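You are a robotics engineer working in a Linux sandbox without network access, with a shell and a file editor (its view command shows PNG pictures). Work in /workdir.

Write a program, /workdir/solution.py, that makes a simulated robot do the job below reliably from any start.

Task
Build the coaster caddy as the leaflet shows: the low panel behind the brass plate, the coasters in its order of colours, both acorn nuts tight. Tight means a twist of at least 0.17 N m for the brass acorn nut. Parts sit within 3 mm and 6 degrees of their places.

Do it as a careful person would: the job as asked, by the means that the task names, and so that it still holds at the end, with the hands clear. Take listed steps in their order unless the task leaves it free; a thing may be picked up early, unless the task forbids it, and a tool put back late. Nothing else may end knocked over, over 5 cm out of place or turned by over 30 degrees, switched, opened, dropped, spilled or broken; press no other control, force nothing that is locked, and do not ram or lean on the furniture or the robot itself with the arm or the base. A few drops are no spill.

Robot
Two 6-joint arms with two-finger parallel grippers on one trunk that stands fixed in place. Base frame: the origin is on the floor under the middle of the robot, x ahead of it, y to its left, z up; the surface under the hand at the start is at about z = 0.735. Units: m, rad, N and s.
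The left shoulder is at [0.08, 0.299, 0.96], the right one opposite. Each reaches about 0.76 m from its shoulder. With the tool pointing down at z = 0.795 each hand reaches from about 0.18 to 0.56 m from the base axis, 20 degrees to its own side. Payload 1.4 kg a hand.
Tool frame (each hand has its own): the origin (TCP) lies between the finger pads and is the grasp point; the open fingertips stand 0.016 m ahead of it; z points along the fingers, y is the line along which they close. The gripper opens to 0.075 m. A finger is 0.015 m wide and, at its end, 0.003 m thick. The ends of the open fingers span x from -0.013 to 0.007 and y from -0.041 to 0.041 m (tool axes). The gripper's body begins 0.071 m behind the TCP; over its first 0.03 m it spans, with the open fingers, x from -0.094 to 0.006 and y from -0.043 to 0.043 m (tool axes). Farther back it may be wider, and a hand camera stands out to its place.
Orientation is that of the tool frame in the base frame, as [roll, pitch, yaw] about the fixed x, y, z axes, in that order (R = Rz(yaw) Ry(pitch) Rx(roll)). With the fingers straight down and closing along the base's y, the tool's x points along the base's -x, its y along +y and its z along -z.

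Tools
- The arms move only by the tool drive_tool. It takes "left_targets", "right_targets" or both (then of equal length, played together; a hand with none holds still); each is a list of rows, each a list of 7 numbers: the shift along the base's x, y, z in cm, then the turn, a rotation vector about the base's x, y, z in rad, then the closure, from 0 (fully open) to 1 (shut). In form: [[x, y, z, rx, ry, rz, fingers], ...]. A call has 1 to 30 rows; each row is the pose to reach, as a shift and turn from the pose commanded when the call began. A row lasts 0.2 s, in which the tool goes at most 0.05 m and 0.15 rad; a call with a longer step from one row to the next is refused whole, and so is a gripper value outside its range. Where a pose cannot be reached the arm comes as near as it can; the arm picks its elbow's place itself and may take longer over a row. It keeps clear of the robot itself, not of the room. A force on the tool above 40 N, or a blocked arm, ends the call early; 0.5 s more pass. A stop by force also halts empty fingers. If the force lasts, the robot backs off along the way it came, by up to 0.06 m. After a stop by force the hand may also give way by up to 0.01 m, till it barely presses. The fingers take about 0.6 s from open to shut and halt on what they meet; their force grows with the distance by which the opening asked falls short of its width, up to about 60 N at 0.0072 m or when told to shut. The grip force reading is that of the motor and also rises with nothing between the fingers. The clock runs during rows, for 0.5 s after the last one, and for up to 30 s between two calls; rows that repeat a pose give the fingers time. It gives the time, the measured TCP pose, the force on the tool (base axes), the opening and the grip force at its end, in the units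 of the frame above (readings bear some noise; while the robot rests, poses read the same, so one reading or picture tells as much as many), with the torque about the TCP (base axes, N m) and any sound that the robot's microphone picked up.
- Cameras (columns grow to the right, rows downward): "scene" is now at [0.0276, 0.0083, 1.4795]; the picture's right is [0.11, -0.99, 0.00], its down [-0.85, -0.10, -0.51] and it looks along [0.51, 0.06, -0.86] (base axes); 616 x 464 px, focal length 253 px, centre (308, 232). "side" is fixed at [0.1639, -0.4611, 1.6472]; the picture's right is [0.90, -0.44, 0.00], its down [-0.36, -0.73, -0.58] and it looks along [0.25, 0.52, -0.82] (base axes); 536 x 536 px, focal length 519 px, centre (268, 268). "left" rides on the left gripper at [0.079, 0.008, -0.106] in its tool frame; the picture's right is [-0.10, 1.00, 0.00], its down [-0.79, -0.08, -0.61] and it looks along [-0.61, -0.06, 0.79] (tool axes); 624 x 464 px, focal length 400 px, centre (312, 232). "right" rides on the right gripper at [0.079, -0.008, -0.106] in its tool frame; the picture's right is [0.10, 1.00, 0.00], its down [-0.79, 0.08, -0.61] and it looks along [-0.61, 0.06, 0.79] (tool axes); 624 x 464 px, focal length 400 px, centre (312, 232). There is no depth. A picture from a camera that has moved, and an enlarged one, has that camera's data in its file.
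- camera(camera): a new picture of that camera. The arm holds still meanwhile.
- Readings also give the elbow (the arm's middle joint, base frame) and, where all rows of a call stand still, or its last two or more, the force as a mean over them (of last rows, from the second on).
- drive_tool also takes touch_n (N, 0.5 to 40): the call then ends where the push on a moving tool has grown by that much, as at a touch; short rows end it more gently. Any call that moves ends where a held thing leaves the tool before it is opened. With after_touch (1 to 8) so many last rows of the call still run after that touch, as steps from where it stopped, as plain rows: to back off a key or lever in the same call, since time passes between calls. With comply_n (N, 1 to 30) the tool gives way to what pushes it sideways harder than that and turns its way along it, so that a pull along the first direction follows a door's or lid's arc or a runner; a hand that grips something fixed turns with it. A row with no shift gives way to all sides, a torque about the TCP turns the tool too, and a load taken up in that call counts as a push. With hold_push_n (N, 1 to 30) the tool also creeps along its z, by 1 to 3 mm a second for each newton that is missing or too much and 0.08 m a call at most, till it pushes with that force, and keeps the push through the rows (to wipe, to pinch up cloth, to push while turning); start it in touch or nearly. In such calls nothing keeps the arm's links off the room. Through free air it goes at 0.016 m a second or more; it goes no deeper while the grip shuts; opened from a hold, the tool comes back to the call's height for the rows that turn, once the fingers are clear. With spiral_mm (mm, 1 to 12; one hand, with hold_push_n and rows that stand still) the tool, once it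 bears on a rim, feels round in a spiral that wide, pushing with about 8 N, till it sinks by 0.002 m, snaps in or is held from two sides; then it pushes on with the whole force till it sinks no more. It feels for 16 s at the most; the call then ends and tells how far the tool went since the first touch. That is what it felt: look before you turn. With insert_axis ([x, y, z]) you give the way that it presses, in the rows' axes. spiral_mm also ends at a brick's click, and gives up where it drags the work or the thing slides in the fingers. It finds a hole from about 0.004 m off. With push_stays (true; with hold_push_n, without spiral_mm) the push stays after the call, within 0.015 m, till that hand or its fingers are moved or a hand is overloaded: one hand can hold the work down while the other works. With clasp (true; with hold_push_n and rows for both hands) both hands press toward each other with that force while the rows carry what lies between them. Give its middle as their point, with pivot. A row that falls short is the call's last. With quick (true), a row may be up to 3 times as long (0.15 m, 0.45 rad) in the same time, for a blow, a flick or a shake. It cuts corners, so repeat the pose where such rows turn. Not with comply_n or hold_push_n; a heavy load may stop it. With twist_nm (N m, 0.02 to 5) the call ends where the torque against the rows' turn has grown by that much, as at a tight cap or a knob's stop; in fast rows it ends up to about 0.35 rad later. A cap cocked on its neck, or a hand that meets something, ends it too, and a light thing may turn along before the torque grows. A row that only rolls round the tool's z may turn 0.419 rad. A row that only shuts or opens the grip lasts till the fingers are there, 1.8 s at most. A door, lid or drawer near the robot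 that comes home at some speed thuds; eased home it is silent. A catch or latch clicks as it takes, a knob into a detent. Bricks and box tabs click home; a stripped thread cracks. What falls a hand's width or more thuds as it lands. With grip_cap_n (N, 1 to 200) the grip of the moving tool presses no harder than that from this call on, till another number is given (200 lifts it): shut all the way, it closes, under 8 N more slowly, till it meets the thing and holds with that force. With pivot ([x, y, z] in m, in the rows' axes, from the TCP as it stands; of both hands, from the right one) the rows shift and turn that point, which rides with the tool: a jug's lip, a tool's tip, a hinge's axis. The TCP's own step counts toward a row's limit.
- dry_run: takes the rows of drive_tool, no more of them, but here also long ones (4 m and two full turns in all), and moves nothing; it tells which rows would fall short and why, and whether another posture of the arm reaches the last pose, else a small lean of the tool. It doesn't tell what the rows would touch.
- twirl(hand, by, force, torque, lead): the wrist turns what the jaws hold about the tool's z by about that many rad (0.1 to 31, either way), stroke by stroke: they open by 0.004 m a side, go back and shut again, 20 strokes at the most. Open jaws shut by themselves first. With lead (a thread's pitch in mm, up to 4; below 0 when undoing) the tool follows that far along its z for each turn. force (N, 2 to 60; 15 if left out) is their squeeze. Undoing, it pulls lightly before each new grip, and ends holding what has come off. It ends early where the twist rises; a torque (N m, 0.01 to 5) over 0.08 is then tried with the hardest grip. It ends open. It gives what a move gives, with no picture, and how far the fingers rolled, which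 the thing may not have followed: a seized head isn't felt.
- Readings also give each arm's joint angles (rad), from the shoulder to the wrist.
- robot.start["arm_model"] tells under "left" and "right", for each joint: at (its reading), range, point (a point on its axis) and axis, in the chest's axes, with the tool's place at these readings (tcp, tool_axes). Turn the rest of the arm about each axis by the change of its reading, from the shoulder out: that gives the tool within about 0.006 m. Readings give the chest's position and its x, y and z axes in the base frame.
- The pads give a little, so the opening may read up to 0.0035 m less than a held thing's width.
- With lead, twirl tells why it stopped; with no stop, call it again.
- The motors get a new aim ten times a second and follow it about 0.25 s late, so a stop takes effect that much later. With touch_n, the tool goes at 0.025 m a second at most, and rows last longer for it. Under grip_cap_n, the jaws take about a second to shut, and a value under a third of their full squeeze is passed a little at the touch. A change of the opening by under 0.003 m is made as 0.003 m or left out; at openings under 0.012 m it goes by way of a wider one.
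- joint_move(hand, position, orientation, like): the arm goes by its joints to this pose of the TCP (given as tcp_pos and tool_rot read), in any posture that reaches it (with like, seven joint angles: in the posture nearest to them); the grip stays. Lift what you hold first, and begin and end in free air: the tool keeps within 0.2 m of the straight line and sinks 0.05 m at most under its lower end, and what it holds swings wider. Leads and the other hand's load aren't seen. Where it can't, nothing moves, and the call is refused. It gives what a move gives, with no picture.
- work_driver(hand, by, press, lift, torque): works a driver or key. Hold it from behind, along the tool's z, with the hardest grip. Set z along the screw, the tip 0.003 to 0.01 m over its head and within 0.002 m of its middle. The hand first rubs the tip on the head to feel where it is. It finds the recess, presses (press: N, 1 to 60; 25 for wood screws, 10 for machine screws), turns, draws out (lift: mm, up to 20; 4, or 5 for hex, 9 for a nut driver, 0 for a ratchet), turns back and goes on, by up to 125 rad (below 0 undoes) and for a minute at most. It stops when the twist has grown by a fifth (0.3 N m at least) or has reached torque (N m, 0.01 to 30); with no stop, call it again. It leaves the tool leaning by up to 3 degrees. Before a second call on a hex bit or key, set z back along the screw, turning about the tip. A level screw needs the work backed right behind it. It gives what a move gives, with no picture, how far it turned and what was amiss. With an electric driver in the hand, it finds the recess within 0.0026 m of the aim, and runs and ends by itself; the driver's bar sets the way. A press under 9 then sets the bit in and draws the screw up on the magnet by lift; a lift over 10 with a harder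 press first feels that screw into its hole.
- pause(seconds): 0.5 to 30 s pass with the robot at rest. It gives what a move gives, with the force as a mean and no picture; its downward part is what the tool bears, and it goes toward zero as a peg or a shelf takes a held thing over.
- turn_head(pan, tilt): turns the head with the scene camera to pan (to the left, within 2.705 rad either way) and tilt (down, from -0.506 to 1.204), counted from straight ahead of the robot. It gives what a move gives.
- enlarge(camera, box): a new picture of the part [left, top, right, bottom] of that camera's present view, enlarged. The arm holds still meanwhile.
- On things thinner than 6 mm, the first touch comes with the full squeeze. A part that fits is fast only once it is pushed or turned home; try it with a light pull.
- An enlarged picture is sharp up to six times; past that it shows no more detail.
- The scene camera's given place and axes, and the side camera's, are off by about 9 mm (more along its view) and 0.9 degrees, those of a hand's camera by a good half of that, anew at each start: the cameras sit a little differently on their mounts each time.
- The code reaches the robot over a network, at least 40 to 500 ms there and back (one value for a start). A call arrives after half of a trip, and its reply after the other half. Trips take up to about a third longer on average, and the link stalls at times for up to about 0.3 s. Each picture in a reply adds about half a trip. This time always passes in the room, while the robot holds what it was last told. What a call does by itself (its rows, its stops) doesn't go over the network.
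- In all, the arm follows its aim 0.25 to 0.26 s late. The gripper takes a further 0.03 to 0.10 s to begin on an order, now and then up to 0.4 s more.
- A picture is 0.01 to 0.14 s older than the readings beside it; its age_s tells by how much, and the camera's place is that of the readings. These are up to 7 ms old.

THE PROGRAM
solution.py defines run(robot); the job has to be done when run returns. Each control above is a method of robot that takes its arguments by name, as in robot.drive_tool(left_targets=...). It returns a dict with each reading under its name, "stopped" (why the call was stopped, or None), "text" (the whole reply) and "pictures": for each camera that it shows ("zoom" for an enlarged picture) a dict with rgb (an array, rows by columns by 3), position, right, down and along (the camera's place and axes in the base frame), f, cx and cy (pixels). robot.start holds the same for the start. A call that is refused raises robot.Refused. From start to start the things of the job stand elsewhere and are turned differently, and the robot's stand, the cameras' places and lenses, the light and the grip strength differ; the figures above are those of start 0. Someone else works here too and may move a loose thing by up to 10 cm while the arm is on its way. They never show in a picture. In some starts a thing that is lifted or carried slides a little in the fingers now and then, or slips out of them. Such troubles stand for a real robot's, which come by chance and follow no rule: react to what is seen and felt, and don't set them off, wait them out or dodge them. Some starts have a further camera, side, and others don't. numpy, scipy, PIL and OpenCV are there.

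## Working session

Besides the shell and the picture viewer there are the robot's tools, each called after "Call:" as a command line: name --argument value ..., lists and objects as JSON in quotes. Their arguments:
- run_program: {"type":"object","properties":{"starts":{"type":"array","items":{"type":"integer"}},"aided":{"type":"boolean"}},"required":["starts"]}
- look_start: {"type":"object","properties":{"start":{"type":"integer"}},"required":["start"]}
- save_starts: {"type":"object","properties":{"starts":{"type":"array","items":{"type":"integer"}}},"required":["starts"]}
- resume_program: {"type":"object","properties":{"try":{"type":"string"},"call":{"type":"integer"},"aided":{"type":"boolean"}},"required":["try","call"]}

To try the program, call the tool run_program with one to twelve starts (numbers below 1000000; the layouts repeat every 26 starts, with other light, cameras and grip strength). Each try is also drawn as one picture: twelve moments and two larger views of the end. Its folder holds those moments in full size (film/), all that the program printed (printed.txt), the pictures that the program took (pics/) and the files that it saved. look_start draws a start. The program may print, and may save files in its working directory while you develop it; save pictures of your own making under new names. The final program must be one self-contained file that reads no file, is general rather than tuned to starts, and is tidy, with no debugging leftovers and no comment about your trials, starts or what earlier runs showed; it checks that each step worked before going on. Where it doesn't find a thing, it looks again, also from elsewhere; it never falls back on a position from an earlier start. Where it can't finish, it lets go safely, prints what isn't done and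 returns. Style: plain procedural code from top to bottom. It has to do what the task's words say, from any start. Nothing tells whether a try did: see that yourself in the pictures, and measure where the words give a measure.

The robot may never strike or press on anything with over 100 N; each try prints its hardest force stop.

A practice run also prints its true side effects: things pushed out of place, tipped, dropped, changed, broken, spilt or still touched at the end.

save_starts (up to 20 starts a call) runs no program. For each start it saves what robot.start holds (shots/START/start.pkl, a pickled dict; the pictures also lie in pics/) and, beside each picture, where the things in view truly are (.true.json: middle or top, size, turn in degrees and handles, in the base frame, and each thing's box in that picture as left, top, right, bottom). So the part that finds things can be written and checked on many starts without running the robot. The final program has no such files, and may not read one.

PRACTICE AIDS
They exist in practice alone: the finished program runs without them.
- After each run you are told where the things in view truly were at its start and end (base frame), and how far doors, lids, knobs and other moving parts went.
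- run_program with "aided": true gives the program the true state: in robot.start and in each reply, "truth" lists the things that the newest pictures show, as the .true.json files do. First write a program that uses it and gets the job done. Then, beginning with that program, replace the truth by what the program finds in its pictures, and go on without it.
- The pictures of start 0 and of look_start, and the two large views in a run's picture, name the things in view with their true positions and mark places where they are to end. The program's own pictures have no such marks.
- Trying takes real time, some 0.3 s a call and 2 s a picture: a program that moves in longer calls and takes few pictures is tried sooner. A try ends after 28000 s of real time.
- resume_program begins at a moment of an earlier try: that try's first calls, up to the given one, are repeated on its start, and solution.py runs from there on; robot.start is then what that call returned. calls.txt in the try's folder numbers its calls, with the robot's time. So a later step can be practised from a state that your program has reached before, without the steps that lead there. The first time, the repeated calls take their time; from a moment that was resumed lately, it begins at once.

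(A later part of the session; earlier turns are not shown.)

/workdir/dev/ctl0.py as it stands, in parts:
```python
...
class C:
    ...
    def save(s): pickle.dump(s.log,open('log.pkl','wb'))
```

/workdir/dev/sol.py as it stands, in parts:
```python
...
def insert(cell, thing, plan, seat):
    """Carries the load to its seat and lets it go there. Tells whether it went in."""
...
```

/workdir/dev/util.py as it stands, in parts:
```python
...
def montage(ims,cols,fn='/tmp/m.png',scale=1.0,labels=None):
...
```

```bash
cd /workdir/runs; awk '/PLAN right nut/{f=1} f' 015_start2/trace.txt | cut -c1-220 | head -75
```

```text
[378] PLAN right nut r at [-5. -2. 19.] yaw 20 pitch 25 goal [ -0. -92. 153.] 21 cost 0.64 room 7.7 drop 0
  #379 t904.8 r30  F[-2.6, 0.4, 0.9] Mz-0.01 gap 33.3 0.0  
  #380 t906.6 r4  F[-0.8, 0.6, 0.8] Mz-0.01 gap 33.3 0.0  
[382] look board:263/0.79 base:3/1.00 right nut:57/0.84 rel  base [-2.02  1.06  0.97]
  #383 t911.2 r3  F[-0.5, -0.1, 0.3] Mz0.01 gap 33.3 0.1  
[383]    ->  err [ 0.25  0.19 -0.6   0.22 -0.11  0.08]
  #384 t913.0 r4  F[-3.0, 1.2, -0.2] Mz0.04 gap 33.3 0.1  
[384]    ->  err [-0.06  0.07  0.72 -0.14 -0.05 -0.08]
  #385 t914.8 r3 {'grip_cap_n': 200} F[-0.2, 0.2, 2.7] Mz-0.06 gap 23.7 52.1  
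  #386 t917.7 r10  F[-3.2, 0.3, -2.2] Mz0.04 gap 23.7 52.1  
[386]    ->  err [ 0.87 -0.02  1.   -0.07  0.11  0.05]
[386] TAKE right nut True
  #387 t921.2 r12  F[2.9, 1.8, 0.8] Mz-0.03 gap 23.7 51.7  
  #388 t924.4 l9  F[-2.7, 1.4, -1.6] Mz0.0 gap 74.8 0.1  
[391] look board:404/0.82 base:155/0.35 right nut:59/0.88 rel [-0.2  -0.26 33.87 -0.43  0.6  -0.02] base [-1.77  1.13  1.05] grip [-0.81 -0.01 -0.27  0.    0.49  0.  ]
  #392 t929.4 r4  F[0.5, 0.1, 0.3] Mz0.0 gap 23.5 52.0  
[392]    ->  rel [-0.25 -0.22 10.94 -0.01  0.22 -0.17]
[395] look board:364/0.83 base:126/0.40 right nut:53/0.66 rel [-0.41 -0.13 11.17 -0.12  0.35 -0.11] base [-1.7   1.1   1.01] grip [-0.67 -0.02 -0.68 -0.    0.68  0.  ]
  #396 t935.5 r3  F[2.0, 0.1, 0.6] Mz-0.01 gap 23.5 52.6  
[396]    ->  rel [-1.01 -0.1   5.88 -0.09  0.18 -0.1 ]
  #397 t937.3 r4  F[0.0, -0.2, 1.0] Mz-0.01 gap 23.5 52.0  
[397]    ->  rel [-0.74 -0.12 -0.19  0.11  0.07  0.16]
[397] ENTER True
[400] look board:347/0.84 base:122/0.44 right nut:61/0.16 rel [-0.25 -0.06 -0.46 -0.06  0.51  0.19] base [-1.81  1.13  0.99] grip [-0.92  0.04 -0.11 -0.01  1.15 -0.  ]
[400] SNAP right grip [-1.69  0.03  1.43 -0.01 11.26  0.  ]
[400] look board:348/0.84 base:122/0.48 right nut:75/0.47 rel [-2.05 -0.73 -2.07 -3.13  8.93  0.2 ] base [-1.84  1.15  0.99] grip [-1.41  0.04  1.38 -0.02 10.11  0.01]
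  #401 t944.4 r3  F[-1.0, 0.5, -1.4] Mz-0.01 gap 23.5 51.7  
[401]    ->  rel [-1.34 -0.78 32.08 -3.21  8.75  0.34]
[401] INSERT right nut False [-1.34 -0.78 32.08 -3.21  8.75  0.34]
  #402 t946.5 r5  F[1.0, 1.1, -0.7] Mz0.01 gap 23.5 51.9  
  #403 t949.0 l6  F[-3.6, 0.9, -1.8] Mz0.06 gap 74.8 0.0  
[406] look board:383/0.90 base:120/0.63 right nut:71/0.90 rel [ 6.17  3.25 36.21  1.78 -3.88  1.13] base [-5.27 -3.19 -0.01] grip [-1.58 -0.01 -0.13 -0.    5.79  0.  ]
  #407 t953.9 r5  F[-1.8, -0.1, -1.3] Mz0.01 gap 23.5 52.0  
[407]    ->  rel [ 0.8  -0.14 13.3   0.35 -0.23  0.17]
[410] look board:357/0.90 base:138/0.55 right nut:63/0.71 rel [ 1.06 -0.83 13.79  0.76 -1.6   0.03] base [-5.16 -3.26 -0.05] grip [-1.41 -0.04 -0.28  0.    4.35  0.  ]
  #411 t959.6 r4  F[-1.7, -0.3, -1.2] Mz0.01 gap 23.5 51.9  
[411]    ->  rel [-0.34  0.62  6.77  0.24 -0.15  0.09]
  #412 t961.4 r4  F[-1.6, -1.8, 0.9] Mz0.0 gap 23.4 51.8  
[412]    ->  rel [ 0.15 -0.03 -0.31 -0.4  -0.14 -0.5 ]
[412] ENTER True
[415] look board:334/0.90 base:119/0.57 right nut:74/0.41 rel [ 2.89  0.47 -1.48 -0.59  0.33 -0.58] base [-5.24 -3.19 -0.04] grip [-3.38  0.08  2.48 -0.02  4.82 -0.  ]
[415] SNAP right grip [-4.05  0.06  3.41 -0.01 21.7  -0.  ]
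[415] look board:334/0.90 base:119/0.57 right nut:76/0.55 rel [-1.55 -1.16 -2.62 -6.29 16.24 -0.64] base [-5.23 -3.18 -0.05] grip [-3.92  0.06  3.54 -0.01 21.7  -0.  ]
  #416 t969.5 r4  F[0.7, 0.2, -0.5] Mz0.0 gap 23.4 51.8  
[416]    ->  rel [-1.26 -2.16 32.81 -6.54 16.35 -0.95]
[416] INSERT right nut False [-1.26 -2.16 32.81 -6.54 16.35 -0.95]
  #417 t974.7 r18  F[-0.7, -0.6, -0.1] Mz0.03 gap 23.4 52.2  
  #418 t976.9 r6  F[0.9, 0.3, 0.3] Mz0.01 gap 23.4 52.0  
[418]    ->  rel [ -56.22  144.07 -142.99   -0.16   -0.29  -20.18]
[420] look board:139/0.74 base:138/0.58 right nut:41/0.39 rel [ -55.15  144.89 -141.89    0.17   -2.27  -19.77] base [-6.34 -5.   -0.43] grip [-4.24 -0.02  2.89  0.   19.72 -0.  ]
[420] SNAP right grip [-5.12  0.06  6.14 -0.01 10.41 -0.  ]
[420] look board:140/0.75 base:141/0.60 right nut:41/0.63 rel [ -49.83  145.08 -142.07    1.94  -12.02  -19.67] base [-6.36 -5.05 -0.43] grip [-4.73  0.11  5.51 -0.02  9.86 -0.  ]
  #421 t982.9 r5  F[-0.6, -1.4, -0.6] Mz0.03 gap 23.4 52.1  
[421]    ->  rel [ -54.22  146.7  -148.48    0.52   -0.5   -19.5 ]
  #422 t984.6 r4  F[-1.4, -0.7, 0.2] Mz-0.01 gap 23.4 52.4  
[422]    ->  rel [ -56.03  145.52 -155.64   -0.13    0.38  -19.54]
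  #423 t986.2 r3  F[-1.0, -0.3, 0.4] Mz0.01 gap 31.4 0.0  
  #424 t988.0 r4  F[-0.5, 0.2, -1.6] Mz0.0 gap 31.4 0.0  
[424]    ->  err [ 1.4  -0.28  1.4   0.1   0.05 -0.01]
[424] PUT_ASIDE True
[424] PLAN right nut NONE
  #425 t1008.0 l26  F[0.8, -0.1, 0.1] Mz0.03 gap 74.8 0.1  
  #426 t1014.3 r25  F[0.6, -0.8, -0.3] Mz-0.03 gap 31.4 0.1  
[426] real 2281 {'drive_tool': (240, 1627), 'turn_head': (1, 2), 'camera': (118, 247), 'enlarge': (67, 157)} cpu 221
```

```bash
cd /workdir/runs; awk '/PLAN right nut/{f=1} f' 015_start0/trace.txt | cut -c1-220 | head -62
```

```text
[367] PLAN right nut r at [-3. -6. 18.] yaw 60 pitch 35 goal [ -0. -94. 153.] 0 cost 0.67 room 7.9 drop 0
  #368 t775.7 r17  F[-0.8, -0.3, 0.7] Mz0.01 gap 33.2 0.0  
[370] look board:357/0.79 base:49/0.86 right nut:58/0.86 rel  base [-0.2   0.16  0.37]
  #371 t779.6 r3  F[-0.2, 0.3, 0.2] Mz-0.05 gap 33.2 0.0  
[371]    ->  err [-0.06 -0.13  0.56  0.22  0.15  0.36]
  #372 t781.2 r4  F[-1.2, -0.4, 1.5] Mz-0.03 gap 33.2 0.0  
[372]    ->  err [ 0.28 -0.72 -0.22 -0.19 -0.16 -0.24]
  #373 t782.9 r3 {'grip_cap_n': 200} F[1.4, -0.4, 0.5] Mz-0.01 gap 23.8 59.8  
  #374 t785.6 r10  F[0.7, 0.1, -1.7] Mz-0.01 gap 23.8 60.0  
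[374]    ->  err [ 1.05 -0.06  1.92 -0.21  0.06  0.14]
[374] TAKE right nut True
  #375 t791.6 l25  F[-0.4, -0.4, -1.1] Mz-0.03 gap 33.2 0.0  
  #376 t795.1 r13  F[-1.6, -1.1, -1.6] Mz-0.01 gap 23.8 59.8  
  #377 t800.9 l21  F[-0.3, 0.0, 0.4] Mz0.01 gap 75.0 0.1  
[380] look board:455/0.78 base:155/0.45 right nut:66/0.77 rel [ 0.61 -0.96 35.9   0.86 -0.84  0.48] base [-0.29  0.09  0.15] grip [-0.52  0.01 -0.24 -0.01 -0.99  0.  ]
  #381 t806.1 r5  F[-0.8, -1.3, -1.4] Mz0.03 gap 23.8 60.0  
[381]    ->  rel [-0.79 -0.63 12.28 -0.04 -0.05 -0.17]
[384] look board:426/0.81 base:150/0.51 right nut:63/0.71 rel [-0.43 -0.58 11.92  0.9  -0.67 -0.25] base [-0.34  0.09  0.21] grip [-0.36  0.03 -0.21 -0.01 -2.14  0.  ]
  #385 t811.8 r3  F[-2.3, -1.7, -1.3] Mz0.02 gap 23.8 59.5  
[385]    ->  rel [ 0.59  0.12  5.73  0.2   0.2  -0.26]
  #386 t813.4 r4  F[0.6, -1.5, 5.7] Mz0.02 gap 23.8 60.3  
[386]    ->  rel [ 0.21  0.05 -0.31  0.12 -0.08  0.1 ]
[386] ENTER True
[389] look board:417/0.81 base:110/0.52 right nut:62/0.52 rel [ 0.34  0.57 -1.77 -0.89  0.52  0.11] base [-0.27  0.05  0.2 ] grip [-0.18 -0.02  1.36  0.01 -0.91 -0.  ]
  #390 t820.8 r14 {'twist_nm': 0.2} F[-3.9, -4.2, 0.7] Mz0.08 gap 23.8 59.8  
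  #391 t822.2 r3  F[2.4, 2.3, 1.1] Mz0.01 gap 31.8 0.1  
  #392 t823.9 r4  F[0.0, 0.1, -0.7] Mz0.02 gap 31.8 0.0  
[392]    ->  err [ 1.35 -0.78  1.11  0.15 -0.02 -0.12]
[395] look board:283/0.89 base:60/0.38 right nut:78/0.46 rel [ 0.56  0.1  -0.69  0.   -0.   -0.  ] base [-0.43  0.16  0.3 ]
[395] INSERT right nut True [ 0.56  0.1  -0.69  0.   -0.   -0.  ]
[395] FITTED right nut 0.9
[395] STROKES ('right', 20, np.float64(35.0), 135)
  #396 t831.8 r11  F[-0.2, 0.1, 0.1] Mz0.02 gap 31.8 0.0  
[398] look board:277/0.86 base:138/0.32 right nut:61/0.57 rel [-0.09 -0.11  6.01  0.01 -0.01 -0.38] base [-0.28  0.16  0.17]
  #399 t836.2 r3  F[1.9, 1.0, 0.3] Mz-0.05 gap 31.8 0.1  
[399]    ->  err [ 0.74 -0.57 -0.45 -0.01  0.18  0.02]
  #400 t837.9 r4  F[-0.5, -0.5, 0.0] Mz-0.02 gap 31.8 0.1  
[400]    ->  err [ 0.69 -0.11 -0.1  -0.05  0.19  0.03]
  #401 t841.7 r15  F[-1.3, -0.3, -0.4] Mz-0.02 gap 31.8 0.1  
  #402 t843.3 r3 {'grip_cap_n': 200} F[0.9, 1.1, 2.5] Mz0.01 gap 23.2 59.8  
  #403 t851.2 r29 {'twist_nm': 0.15} F[-1.4, -1.3, 0.9] Mz0.01 gap 23.2 60.1  
  #404 t852.6 r3  F[-1.2, -1.1, -0.2] Mz-0.03 gap 33.2 0.0  
[405] look board:156/0.94 base:13/0.92 right nut:27/0.30 rel [ 0.02  0.02  5.5   0.01 -0.01 -0.17] base [-0.99  0.52  0.87]
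  #406 t859.9 r28  F[1.1, -0.6, 0.3] Mz-0.01 gap 33.2 0.1  
  #407 t861.5 r3 {'grip_cap_n': 200} F[2.1, 1.1, 2.9] Mz-0.01 gap 23.8 60.0  
  #408 t872.1 r29 {'twist_nm': 0.15} F[-0.7, -2.3, 0.0] Mz-0.01 gap 23.8 60.2  
  #409 t873.6 r3  F[-1.1, -1.2, -0.9] Mz0.04 gap 33.8 0.1  
[410] look board:155/0.92 base:19/0.89 right nut:27/0.44 rel [ 0.05 -0.07  5.44  0.01 -0.   -0.87] base [-1.31  0.65  0.99]
  #411 t880.7 r28  F[-1.5, -0.8, -0.8] Mz0.0 gap 33.8 0.0  
  #412 t882.3 r3 {'grip_cap_n': 200} F[2.4, 1.1, 2.1] Mz-0.05 gap 23.2 60.0  
  #413 t890.2 r29 {'twist_nm': 0.15} F[-0.5, -0.9, 1.4] Mz0.06 gap 23.2 59.7  
  #414 t891.6 r3  F[-0.7, 0.1, -0.7] Mz0.03 gap 33.2 0.0  
[415] look board:156/0.93 base:17/0.88 right nut:27/0.67 rel [ 0.08 -0.02  5.47  0.01 -0.   -0.99] base [-1.35  0.58  1.09]
  #416 t898.8 r28  F[0.0, 0.4, 0.8] Mz-0.01 gap 33.2 0.1  
  #417 t900.4 r3 {'grip_cap_n': 200} F[-2.1, -1.6, -0.2] Mz-0.01 gap 23.8 60.3  
  #418 t910.2 r29 {'twist_nm': 0.15} F[-1.4, -0.8, -0.4] Mz0.04 gap 23.8 59.6  
  #419 t911.7 r3  F[-1.9, -1.3, -0.9] Mz0.01 gap 33.8 0.0  
[420] look board:158/0.92 base:14/0.93 right nut:26/0.50 rel [ 0.03 -0.09  4.97  0.01 -0.   -1.09] base [-1.14  0.7   1.13]
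  #421 t918.9 r28  F[-0.2, -0.1, 0.9] Mz-0.04 gap 33.8 0.1  
  #422 t920.6 r3 {'grip_cap_n': 200} F[1.3, 2.3, 0.9] Mz-0.04 gap 23.4 59.6  
  #423 t930.4 r29 {'twist_nm': 0.15} F[-1.8, -2.0, -0.1] Mz0.03 gap 23.4 60.0  
  #424 t931.8 r3  F[0.8, 0.3, 0.1] Mz0.02 gap 33.4 0.0  
```

```bash
cd /workdir/runs/015_start2; python3 -c "
from PIL import Image
a=[Image.open(f'o_{n:04d}.jpg') for n in (395,400)]
print(a[0].size)
w=a[0].size[0];h=a[0].size[1]
im=Image.new('RGB',(w,2*h))
for i,x in enumerate(a): im.paste(x,(0,i*h))
im.resize((2000,int(2*h*2000/w))).save('/tmp/a.png')"; ls pics | tail -30
```

```text
(2796, 696)
445_zoom.json
445_zoom.png
449_right.json
449_right.png
450_left.json
450_left.png
451_zoom.json
451_zoom.png
455_right.json
455_right.png
456_left.json
456_left.png
457_zoom.json
457_zoom.png
459_right.json
459_right.png
460_left.json
460_left.png
461_zoom.json
461_zoom.png
464_right.json
464_right.png
465_left.json
465_left.png
466_zoom.json
466_zoom.png
470_right.json
470_right.png
471_zoom.json
471_zoom.png
```

View /tmp/a.png

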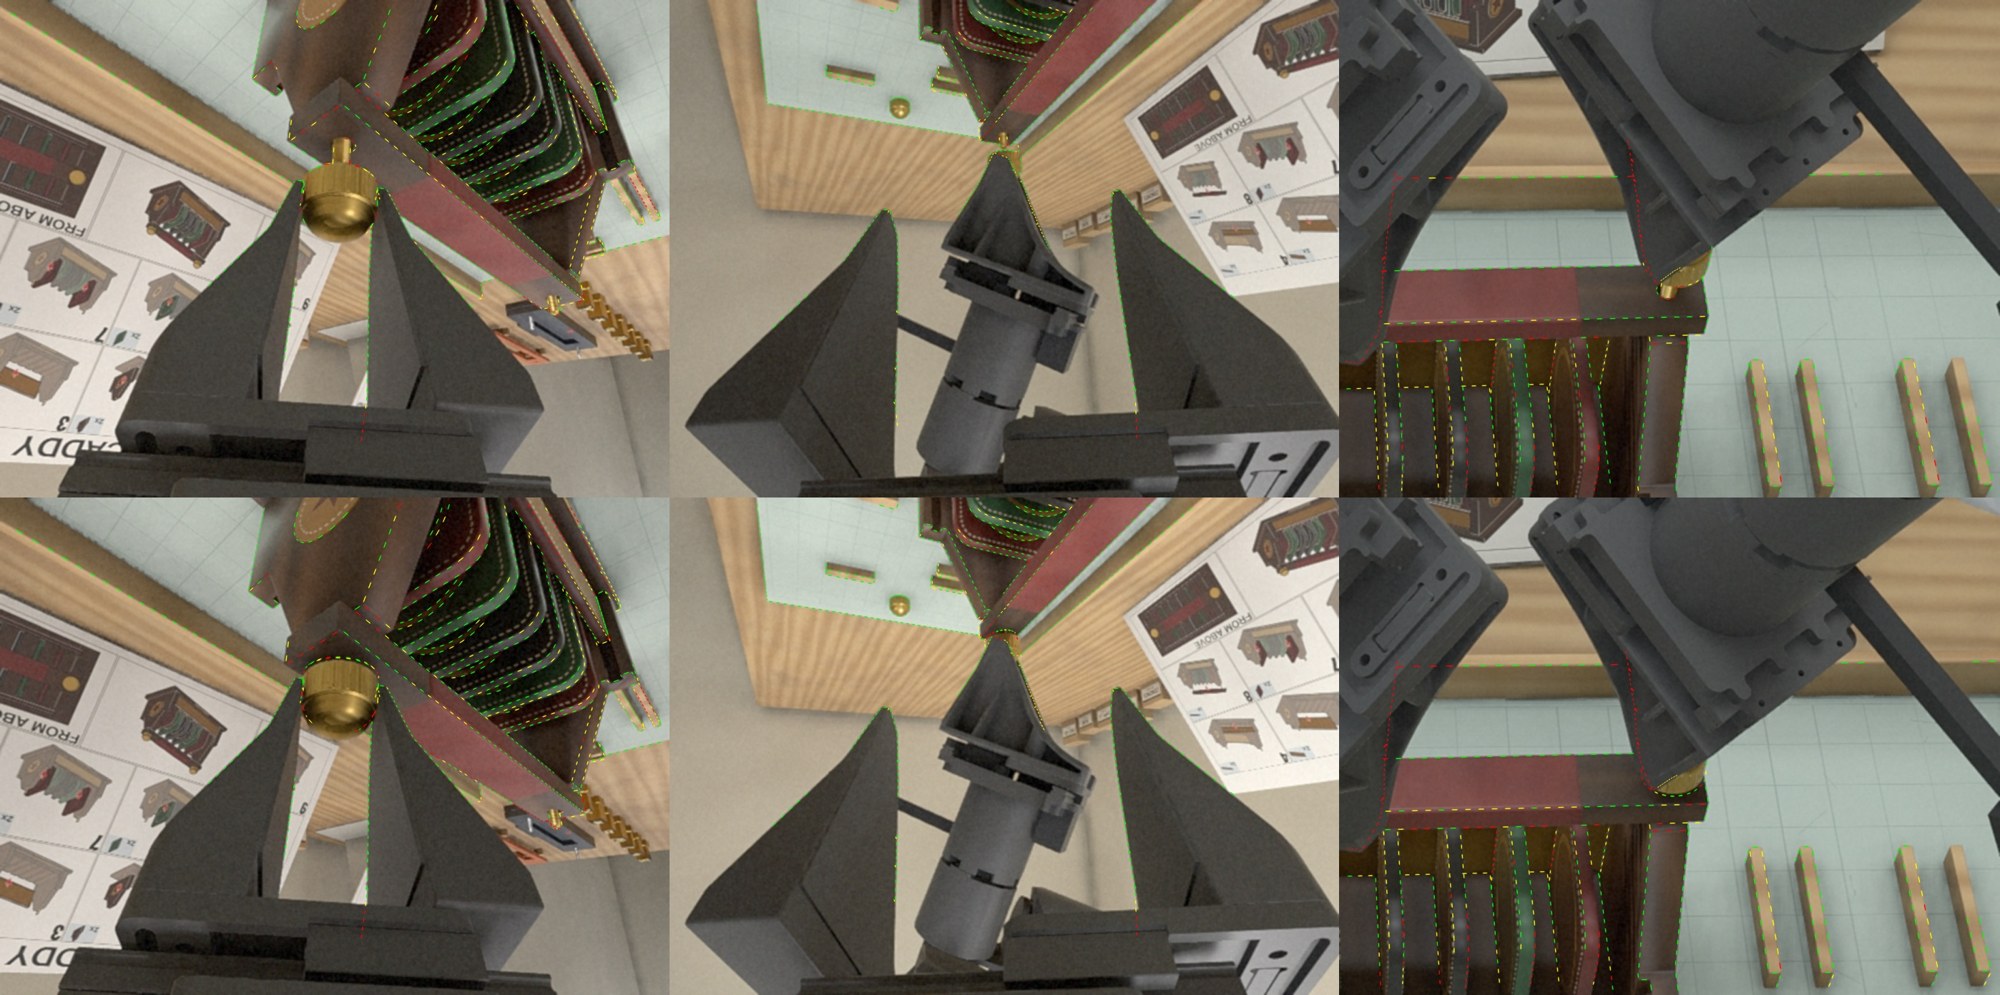

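```bash
cd /workdir/runs/015_start2; cat calls.txt | sed -n '388,402p' | cut -c1-150; ls pics | grep png | awk -F_ '$1>=425 && $1<=445' | tr '\n' ' '; cat /workdir/dev/replay.py; cat /workdir/dev/util.py | head -50
```

```text
388 924.4 s drive_tool
389 924.9 s camera
390 925.6 s camera
391 926.2 s enlarge
392 929.4 s drive_tool
393 929.9 s camera
394 930.6 s camera
395 931.3 s enlarge
396 935.5 s drive_tool
397 937.3 s drive_tool
398 937.8 s camera
399 938.5 s camera
400 939.2 s enlarge
401 944.4 s drive_tool
402 946.5 s drive_tool
426_right.png 427_left.png 428_zoom.png 431_right.png 432_zoom.png 439_right.png 440_left.png 441_zoom.png 443_right.png 444_left.png 445_zoom.png """python3 replay.py RUN : replays a run's own program on its logged replies and dumps every look to /tmp/looks/RUN"""
import sys,os,pickle,glob,json,importlib.util,numpy as np,cv2,copy
run=sys.argv[1];D=f'/workdir/runs/{run}';out=f'/tmp/looks/{run}';os.makedirs(out,exist_ok=True);os.chdir(out)
L=pickle.load(open(D+'/log.pkl','rb'))
files=[f for f in sorted(glob.glob(D+'/pics/*.png'),key=lambda f:int(os.path.basename(f).split('_')[0])) if not os.path.basename(f).startswith('000')]
def pic(f):
    j=json.load(open(f[:-4]+'.json'));j['rgb']=cv2.imread(f)[...,::-1];return j
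class Refused(Exception):pass
class R:
    def __init__(s): s.start=pickle.load(open(D+'/start.pkl','rb')) if os.path.exists(D+'/start.pkl') else pickle.load(open(f'/workdir/shots/{run.split("start")[1]}/start.pkl','rb'));s.k=0;s.Refused=Refused
    def __getattr__(s,name):
        def call(**kw):
            n,nm,k,r=L[s.k];s.k+=1;assert nm==name,(n,nm,name)
            r=dict(r,text='')
            if name in('camera','enlarge'):
                key='zoom' if name=='enlarge' else kw['camera']
                while not files[0].endswith(key+'.png'): files.pop(0)
                r['pictures']={key:pic(files.pop(0))}
            return r
        return call
spec=importlib.util.spec_from_file_location('old',D+'/solution.py');m=importlib.util.module_from_spec(spec);spec.loader.exec_module(m)
rf=m.refine
def refine(cell,views,loose=(),*a,**k):
    r=cell.robot;cell.robot=None
    pickle.dump((cell,views,loose,m._G.thing,m._G.seat),open(f'{out}/l{m._P.n:04d}.pkl','wb'));cell.robot=r
    return rf(cell,views,loose,*a,**k)
m.refine=refine
m.run(R())
import pickle,numpy as np,cv2
from PIL import Image
def pics(run):
    L=pickle.load(open(f'/workdir/runs/{run}/log.pkl','rb'))
    return [dict(l[2],cam=l[1]['camera']) for l in L if l[0]=='pic']
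def montage(ims,cols,fn='/tmp/m.png',scale=1.0,labels=None):
    ims=[np.ascontiguousarray(cv2.resize(i,None,fx=scale,fy=scale,interpolation=cv2.INTER_AREA if scale<1 else cv2.INTER_CUBIC) if scale!=1 else i.copy()) for i in ims]
    h=max(i.shape[0] for i in ims);w=max(i.shape[1] for i in ims)
    rows=(len(ims)+cols-1)//cols
    W=np.zeros((rows*h,cols*w,3),np.uint8)
    for k,i in enumerate(ims):
        cv2.putText(i,str(labels[k] if labels is not None else k),(3,16),0,0.55,(255,0,255),2)
        W[k//cols*h:k//cols*h+i.shape[0],k%cols*w:k%cols*w+i.shape[1]]=i
    Image.fromarray(W).save(fn)
```

```bash
cd /workdir/runs/015_start2; python3 - <<'E'
import sys;sys.path.insert(0,'/workdir/dev')
from util import *
ims=[];lab=[]
for f in ['439_right','443_right','449_right','455_right','459_right','464_right']:
    a=cv2.imread(f'pics/{f}.png')[...,::-1]
    ims.append((255*(a[100:260,240:400]/255.)**.8).astype(np.uint8));lab.append(f)
for f in ['440_left','444_left','450_left','456_left','460_left','465_left']:
    a=cv2.imread(f'pics/{f}.png')[...,::-1]
    ims.append((255*(a[70:230,230:390]/255.)**.8).astype(np.uint8));lab.append(f)
montage(ims,6,'/tmp/a.png',2,lab)
E
ls pics | grep png | awk -F_ '$1>=432' | tr '\n' ' '
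```

```text
432_zoom.png 439_right.png 440_left.png 441_zoom.png 443_right.png 444_left.png 445_zoom.png 449_right.png 450_left.png 451_zoom.png 455_right.png 456_left.png 457_zoom.png 459_right.png 460_left.png 461_zoom.png 464_right.png 465_left.png 466_zoom.png 470_right.png 471_zoom.png 
```

View /tmp/a.png

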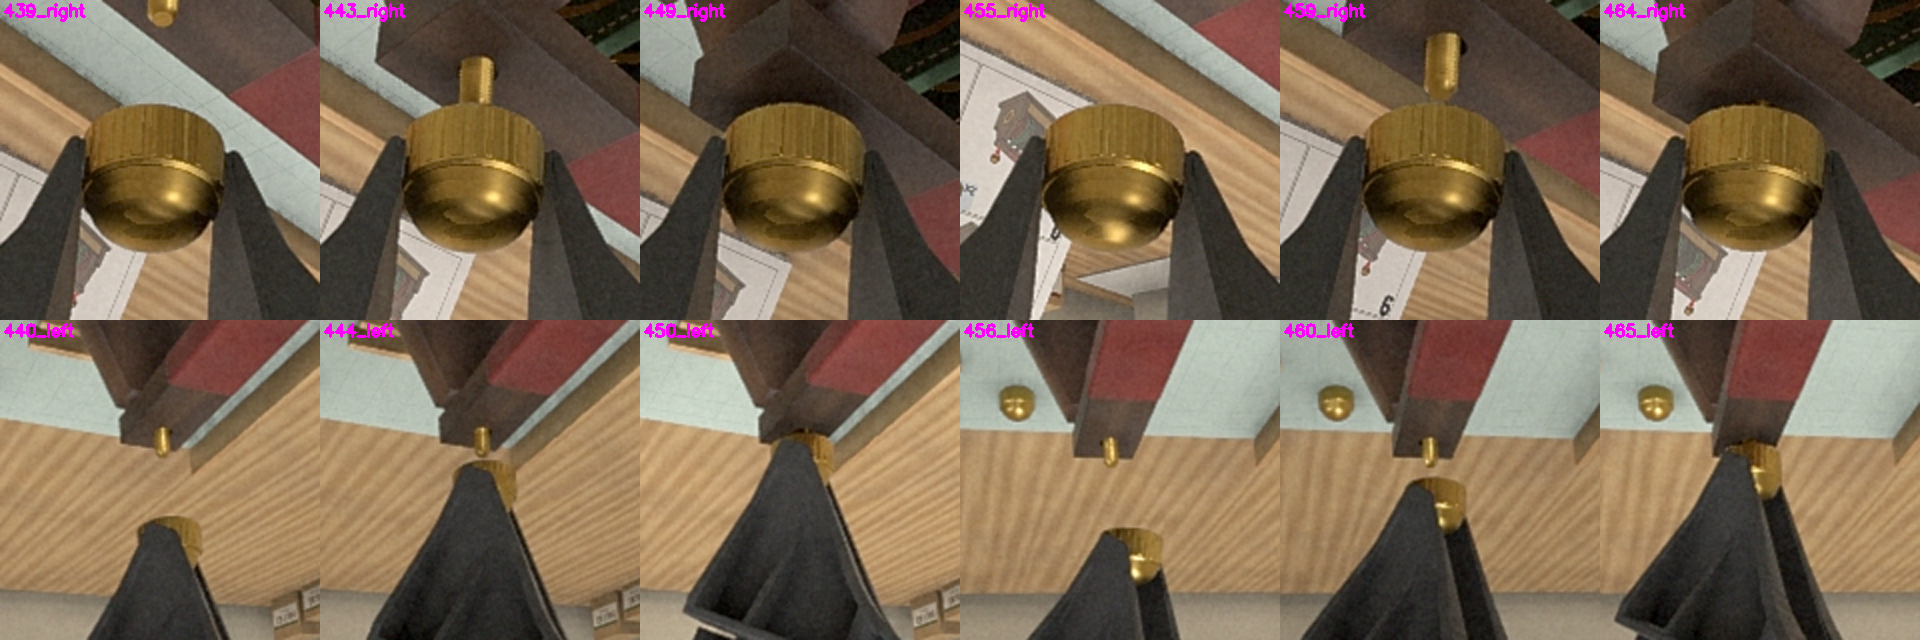

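```bash
cd /workdir/runs; awk '/^\[74\] PLAN left end/{f=1} /^\[157\] PLAN/{f=0} f' 015_start4/trace.txt | cut -c1-200
```

```text
[74] PLAN left end r at [  0.   0. 105.] yaw -0 pitch 30 goal [-108.   50.    0.] 90 cost 0.44 room 8.0 drop 0
  #75 t173.9 r9  F[-1.8, 0.4, -0.4] Mz0.0 gap 25.8 0.0  
[77] look board:164/0.98 base:183/0.86 left end:152/0.89 rel  base [ 0.05 -0.13 -0.16]
  #78 t175.9 r3  F[-0.4, -0.3, 0.1] Mz0.03 gap 25.8 0.1  
[78]    ->  err [-0.7  -0.76  1.26 -0.12  0.13 -0.14]
  #79 t177.7 r6  F[-0.4, 0.2, 0.7] Mz0.03 gap 25.8 0.0  
[79]    ->  err [ 0.98 -1.23  0.22  0.19  0.17 -0.22]
  #80 t178.7 r2  F[1.7, -0.4, -0.3] Mz-0.01 gap 25.8 0.1  
[80]    ->  err [ 1.1  -0.16  0.92 -0.01 -0.11 -0.19]
  #81 t180.1 r3 {'grip_cap_n': 200} F[-1.4, 0.1, 0.6] Mz0.01 gap 15.6 56.5  
  #82 t182.0 r10  F[0.7, 0.4, -1.8] Mz-0.01 gap 0.0 43.7 stopped in row 7 (right hand): the held thing left the tool; the commanded pose is now the measured one ['stopped in row 7 (right hand): the he
  #83 t183.5 pause {'seconds': 1} F[1.2, 0.0, 1.0] Mz-0.03 gap 0.0 43.0  
  #84 t185.2 r5  F[-3.5, -1.5, -1.6] Mz0.01 gap 0.0 43.1  
[84]    ->  err [-0.14  0.08  1.03 -0.01 -0.11  0.01]
  #85 t191.5 l28  F[1.9, 1.0, 1.2] Mz-0.02 gap 75.1 0.1  
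  #86 t195.8 r18  F[0.9, 0.6, 0.1] Mz-0.02 gap 0.0 43.1  
[87] look board:174/0.95 base:206/0.94 rel  base [-0.12 -0.11 -0.15]
[87] LOOK_FOR left end True [  25.55 -169.86   -0.     -0.02    0.03    0.38] None
[87] PLAN left end r at [  0.   0. 105.] yaw -0 pitch 20 goal [-108.   50.    0.] 90 cost 0.45 room 8.0 drop 0
  #88 t210.7 r20  F[-1.3, 0.1, 0.0] Mz0.01 gap 25.2 0.0  
[90] look board:202/0.93 base:213/0.85 left end:143/0.88 rel  base [-0.02 -0.1  -0.13]
  #91 t212.9 r3  F[-0.8, -0.3, 0.5] Mz0.03 gap 25.2 0.1  
[91]    ->  err [-1.48 -0.38 -0.7  -0.2   0.09 -0.01]
  #92 t214.9 r7  F[0.1, -0.5, 0.0] Mz0.02 gap 25.2 0.0  
[92]    ->  err [ 0.82  0.67 -0.7   0.23  0.09  0.24]
  #93 t215.9 r2  F[-3.4, 0.6, 0.3] Mz-0.03 gap 25.2 0.0  
[93]    ->  err [ 0.49  0.39  2.08  0.12 -0.33 -0.03]
  #94 t217.3 r3 {'grip_cap_n': 200} F[2.6, 1.1, 1.9] Mz-0.01 gap 15.6 56.2  
  #95 t220.1 r11  F[-2.9, -0.6, -1.7] Mz0.03 gap 15.6 55.9  
[95]    ->  err [ 1.31  0.02 -0.14  0.    0.29 -0.04]
[95] TAKE left end True
  #96 t226.3 r25  F[-0.5, -0.7, -1.9] Mz-0.04 gap 15.6 56.0  
  #97 t228.1 r6  F[0.3, 0.4, -1.1] Mz0.02 gap 15.6 55.3  
[97]    ->  err [-0.45 -0.62 -0.28  0.12 -0.05  0.08]
[99] look board:195/0.77 base:241/0.89 left end:133/0.79 rel  base [ 0.03 -0.23 -0.05] grip [-0.21 -0.01 -1.74  0.11  0.42  0.05]
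  #100 t231.6 r2  F[-1.2, -0.9, -0.3] Mz0.0 gap 15.6 55.6  
[100]    ->  err [-0.   -0.85  0.04 -0.02  0.09 -0.38]
  #101 t232.8 r3  F[0.4, -0.6, 0.8] Mz0.04 gap 15.6 55.6  
[101]    ->  err [-1.01 -0.36 -1.18 -0.08 -0.2  -0.45]
  #102 t234.0 r3  F[0.2, 0.2, -0.1] Mz0.0 gap 22.8 0.0  
  #103 t235.8 r6  F[-0.1, 0.2, -0.7] Mz0.0 gap 22.8 0.0  
[103]    ->  err [ 0.23  0.16  2.02 -0.02 -0.11 -0.01]
[103] PLAN left end l at [  0.   0. 105.] yaw 180 pitch 50 goal [ 0. 93. 10.] 180 cost 0.84 room 7.5 drop 0
  #104 t242.2 r25  F[0.0, 1.0, -1.4] Mz0.03 gap 22.8 0.0  
  #105 t248.7 l29  F[0.5, 0.3, 0.5] Mz-0.02 gap 24.8 0.1  
[107] look board:142/0.94 base:243/0.91 left end:155/0.80 rel  base [ 0.04 -0.37 -0.1 ]
  #108 t251.5 l3  F[0.1, 0.0, 0.7] Mz-0.02 gap 24.8 0.1  
[108]    ->  err [-1.43 -0.2  -0.18  0.16 -0.06  0.08]
  #109 t253.5 l7  F[-0.6, 0.4, 0.7] Mz0.01 gap 24.8 0.2  
[109]    ->  err [ 0.79 -0.64 -0.57 -0.27 -0.02 -0.21]
  #110 t254.9 l3 {'grip_cap_n': 200} F[0.3, 0.7, 1.2] Mz0.01 gap 15.6 55.9  
  #111 t257.5 l10  F[-0.1, -0.2, -1.6] Mz0.02 gap 15.6 55.6  
[111]    ->  err [ 2.71 -0.99  0.98  0.27  0.42 -0.31]
[111] TAKE left end True
  #112 t263.4 l25  F[-0.7, 0.9, -1.8] Mz0.01 gap 15.6 56.4  
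  #113 t268.8 r21  F[-0.9, -0.8, 0.5] Mz-0.03 gap 74.8 0.0  
[116] look board:287/0.89 base:110/0.92 left end:128/0.68 rel [ -0.19  -1.35 168.32  -0.84  -0.24  -0.92] base [-0.09 -0.45  0.  ] grip [-1.63  0.15  0.23  0.05  0.05  0.12]
  #117 t272.6 l3  F[1.6, -0.9, -0.5] Mz-0.05 gap 15.6 56.3  
[117]    ->  rel [  2.01  -2.37 150.97  -0.51  -0.24   0.12]
[120] look board:283/0.89 base:109/0.93 left end:139/0.71 rel [  1.97  -1.98 150.63  -0.49  -0.13   0.04] base [-0.1  -0.45  0.01] grip [-1.58  0.14  0.19  0.07 -0.1   0.12]
  #121 t277.6 l2  F[0.6, -0.3, -0.6] Mz0.02 gap 15.6 56.2  
[121]    ->  rel [ -0.89   0.47 151.35   0.16   0.33   0.21]
  #122 t279.2 l5  F[3.8, -2.2, -1.3] Mz-0.01 gap 15.6 56.2  
[122]    ->  rel [  0.68   0.35 139.91   0.13  -0.02   0.02]
[122] ENTER True
  #123 t281.0 l6 {'grip_cap_n': 10} F[0.3, 1.5, 5.6] Mz0.01 gap 16.0 12.1  
[123]    ->  rel [-14.75   2.42 129.46   0.78   3.17   0.99]
  #124 t282.2 l3  F[0.5, 1.4, 0.9] Mz-0.01 gap 16.0 11.8  
[124]    ->  rel [ -1.64   1.25 130.7    0.18   0.07   0.33]
[127] look board:288/0.84 base:131/0.98 left end:143/0.73 rel [  1.28   1.76 134.45   0.06  -4.49  -0.73] base [-2.43  0.65  1.23] grip [-4.38  0.09 -1.19 -0.04  4.52  0.1 ]
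  #128 t286.7 l5 {'grip_cap_n': 10} F[0.0, 2.5, 8.0] Mz-0.03 gap 16.0 12.3  
[128]    ->  rel [-11.93   1.83 128.83   0.56   2.58   0.81]
  #129 t287.9 l3  F[0.9, 2.1, 4.6] Mz-0.01 gap 16.0 11.8  
[129]    ->  rel [  1.74   1.07 129.59   0.16  -0.29  -0.31]
[132] look board:263/0.86 base:147/0.98 left end:144/0.67 rel [  0.88   1.33 134.16   0.26  -0.32  -0.41] base [-2.6   0.74  1.27] grip [-8.07  0.1  -3.33  0.05  4.59  0.08]
  #133 t292.8 l5 {'grip_cap_n': 10} F[-0.3, 1.4, 9.7] Mz-0.01 gap 16.0 12.1  
[133]    ->  rel [ -6.99   2.06 123.35   0.62   1.55   0.35]
  #134 t293.8 l2  F[1.5, 0.2, 7.1] Mz0.05 gap 16.0 12.7  
[134]    ->  rel [ -1.93   1.69 124.03   0.5    0.34   0.2 ]
[137] look board:247/0.88 base:149/0.98 left end:146/0.53 rel [  0.81   1.68 132.83   0.55  -1.27   0.28] base [-2.65  0.69  1.29] grip [-14.18   0.05  -7.76  -0.02   6.35   0.06]
[137] SNAP left grip [-15.67   0.08  -7.81   0.05   7.01   0.11]
[137] look board:247/0.89 base:149/0.98 left end:148/0.70 rel [  1.16   1.64 134.26   0.54  -1.8    0.1 ] base [-2.66  0.68  1.3 ] grip [-15.4    0.14  -8.16   0.1    6.91   0.19]
  #138 t299.2 l5 {'grip_cap_n': 10} F[-0.4, 0.1, 9.7] Mz0.0 gap 16.0 12.3  
[138]    ->  rel [ -0.14   1.02 120.01  -0.03  -0.06   0.08]
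  #139 t300.2 l2  F[2.5, -0.7, 7.9] Mz0.04 gap 16.0 12.4  
[139]    ->  rel [  3.01   2.53 120.97   0.37  -0.71  -0.23]
[142] look board:212/0.90 base:148/0.97 left end:148/0.30 rel [  1.4    2.   120.16   0.32  -0.47  -0.16] base [-2.72  0.69  1.32] grip [-15.35   0.26  -7.     0.04   6.67   0.19]
[142] SNAP left grip [-26.91   0.22 -14.38   0.05   6.9    0.22]
[142] look board:218/0.90 base:153/0.97 left end:144/0.67 rel [  1.06   1.67 134.45   0.27  -0.1   -0.1 ] base [-2.71  0.69  1.31] grip [-26.88   0.18 -15.44   0.01   6.31   0.23]
[142] SLIDE_IN failed
  #143 t306.4 l3  F[1.2, -0.8, -2.2] Mz0.02 gap 16.0 12.9  
[143]    ->  rel [ 25.73  -5.75 142.84  -1.75  -6.07  -1.81]
[143] INSERT left end False [ 25.73  -5.75 142.84  -1.75  -6.07  -1.81]
  #144 t307.9 l4  F[-0.3, 0.4, -2.3] Mz-0.01 gap 16.0 12.3  
  #145 t309.5 r3  F[1.3, 0.1, -0.1] Mz0.0 gap 74.8 0.0  
[148] look board:238/0.89 base:121/0.10 left end:148/0.34 rel [  3.69  -6.22 160.65  -1.5    1.08   0.1 ] base [-1.74  0.25  0.8 ] grip [-24.78   0.16 -14.28   0.03   3.68   0.22]
[148] SNAP left grip [-21.41   0.11 -16.68   0.16  -0.63   0.25]
[148] look board:237/0.89 base:123/0.10 left end:149/0.65 rel [  0.06  -6.8  159.64  -1.46   5.24   0.04] base [-1.94 -0.71  0.53] grip [-21.89   0.06 -16.78   0.25  -0.53   0.28]
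[149] LOOK_FOR base True [-9.79  5.57 -0.01 -0.07 -0.03  4.59] None
[149] INSERT left end False [-14.45   0.56 159.76  -1.35   5.26  -4.02]
  #150 t327.6 l28  F[0.9, -0.6, -0.5] Mz-0.01 gap 16.0 11.8  
  #151 t329.4 l6  F[-1.2, 0.6, -0.3] Mz0.04 gap 16.0 12.2  
[151]    ->  rel [ 97.94  72.61   1.45   0.09  -0.05 -94.68]
[153] look board:114/0.93 base:308/0.86 left end:132/0.81 rel [ 97.96  72.12   1.56  -0.01  -0.06 -94.58] base [-9.74  5.7   4.65] grip [-21.98   0.14 -16.88   0.05  -0.5    0.2 ]
  #154 t332.5 l3  F[0.8, -0.5, -0.8] Mz0.0 gap 16.0 12.6  
[154]    ->  rel [ 97.52  70.74  -5.22  -0.16  -0.26 -94.68]
  #155 t333.9 l4  F[-2.0, 1.4, 3.7] Mz0.05 gap 16.0 12.2  
[155]    ->  rel [ 96.27  70.59 -10.29   0.05  -0.08 -94.6 ]
  #156 t335.1 l3  F[0.0, -1.1, 0.4] Mz-0.01 gap 22.8 0.0  
  #157 t337.3 l8  F[1.2, -1.7, -0.3] Mz0.0 gap 22.8 0.0  
[157]    ->  err [-0.25  2.89  1.25 -0.31 -0.2   0.19]
[157] PUT_ASIDE True
```

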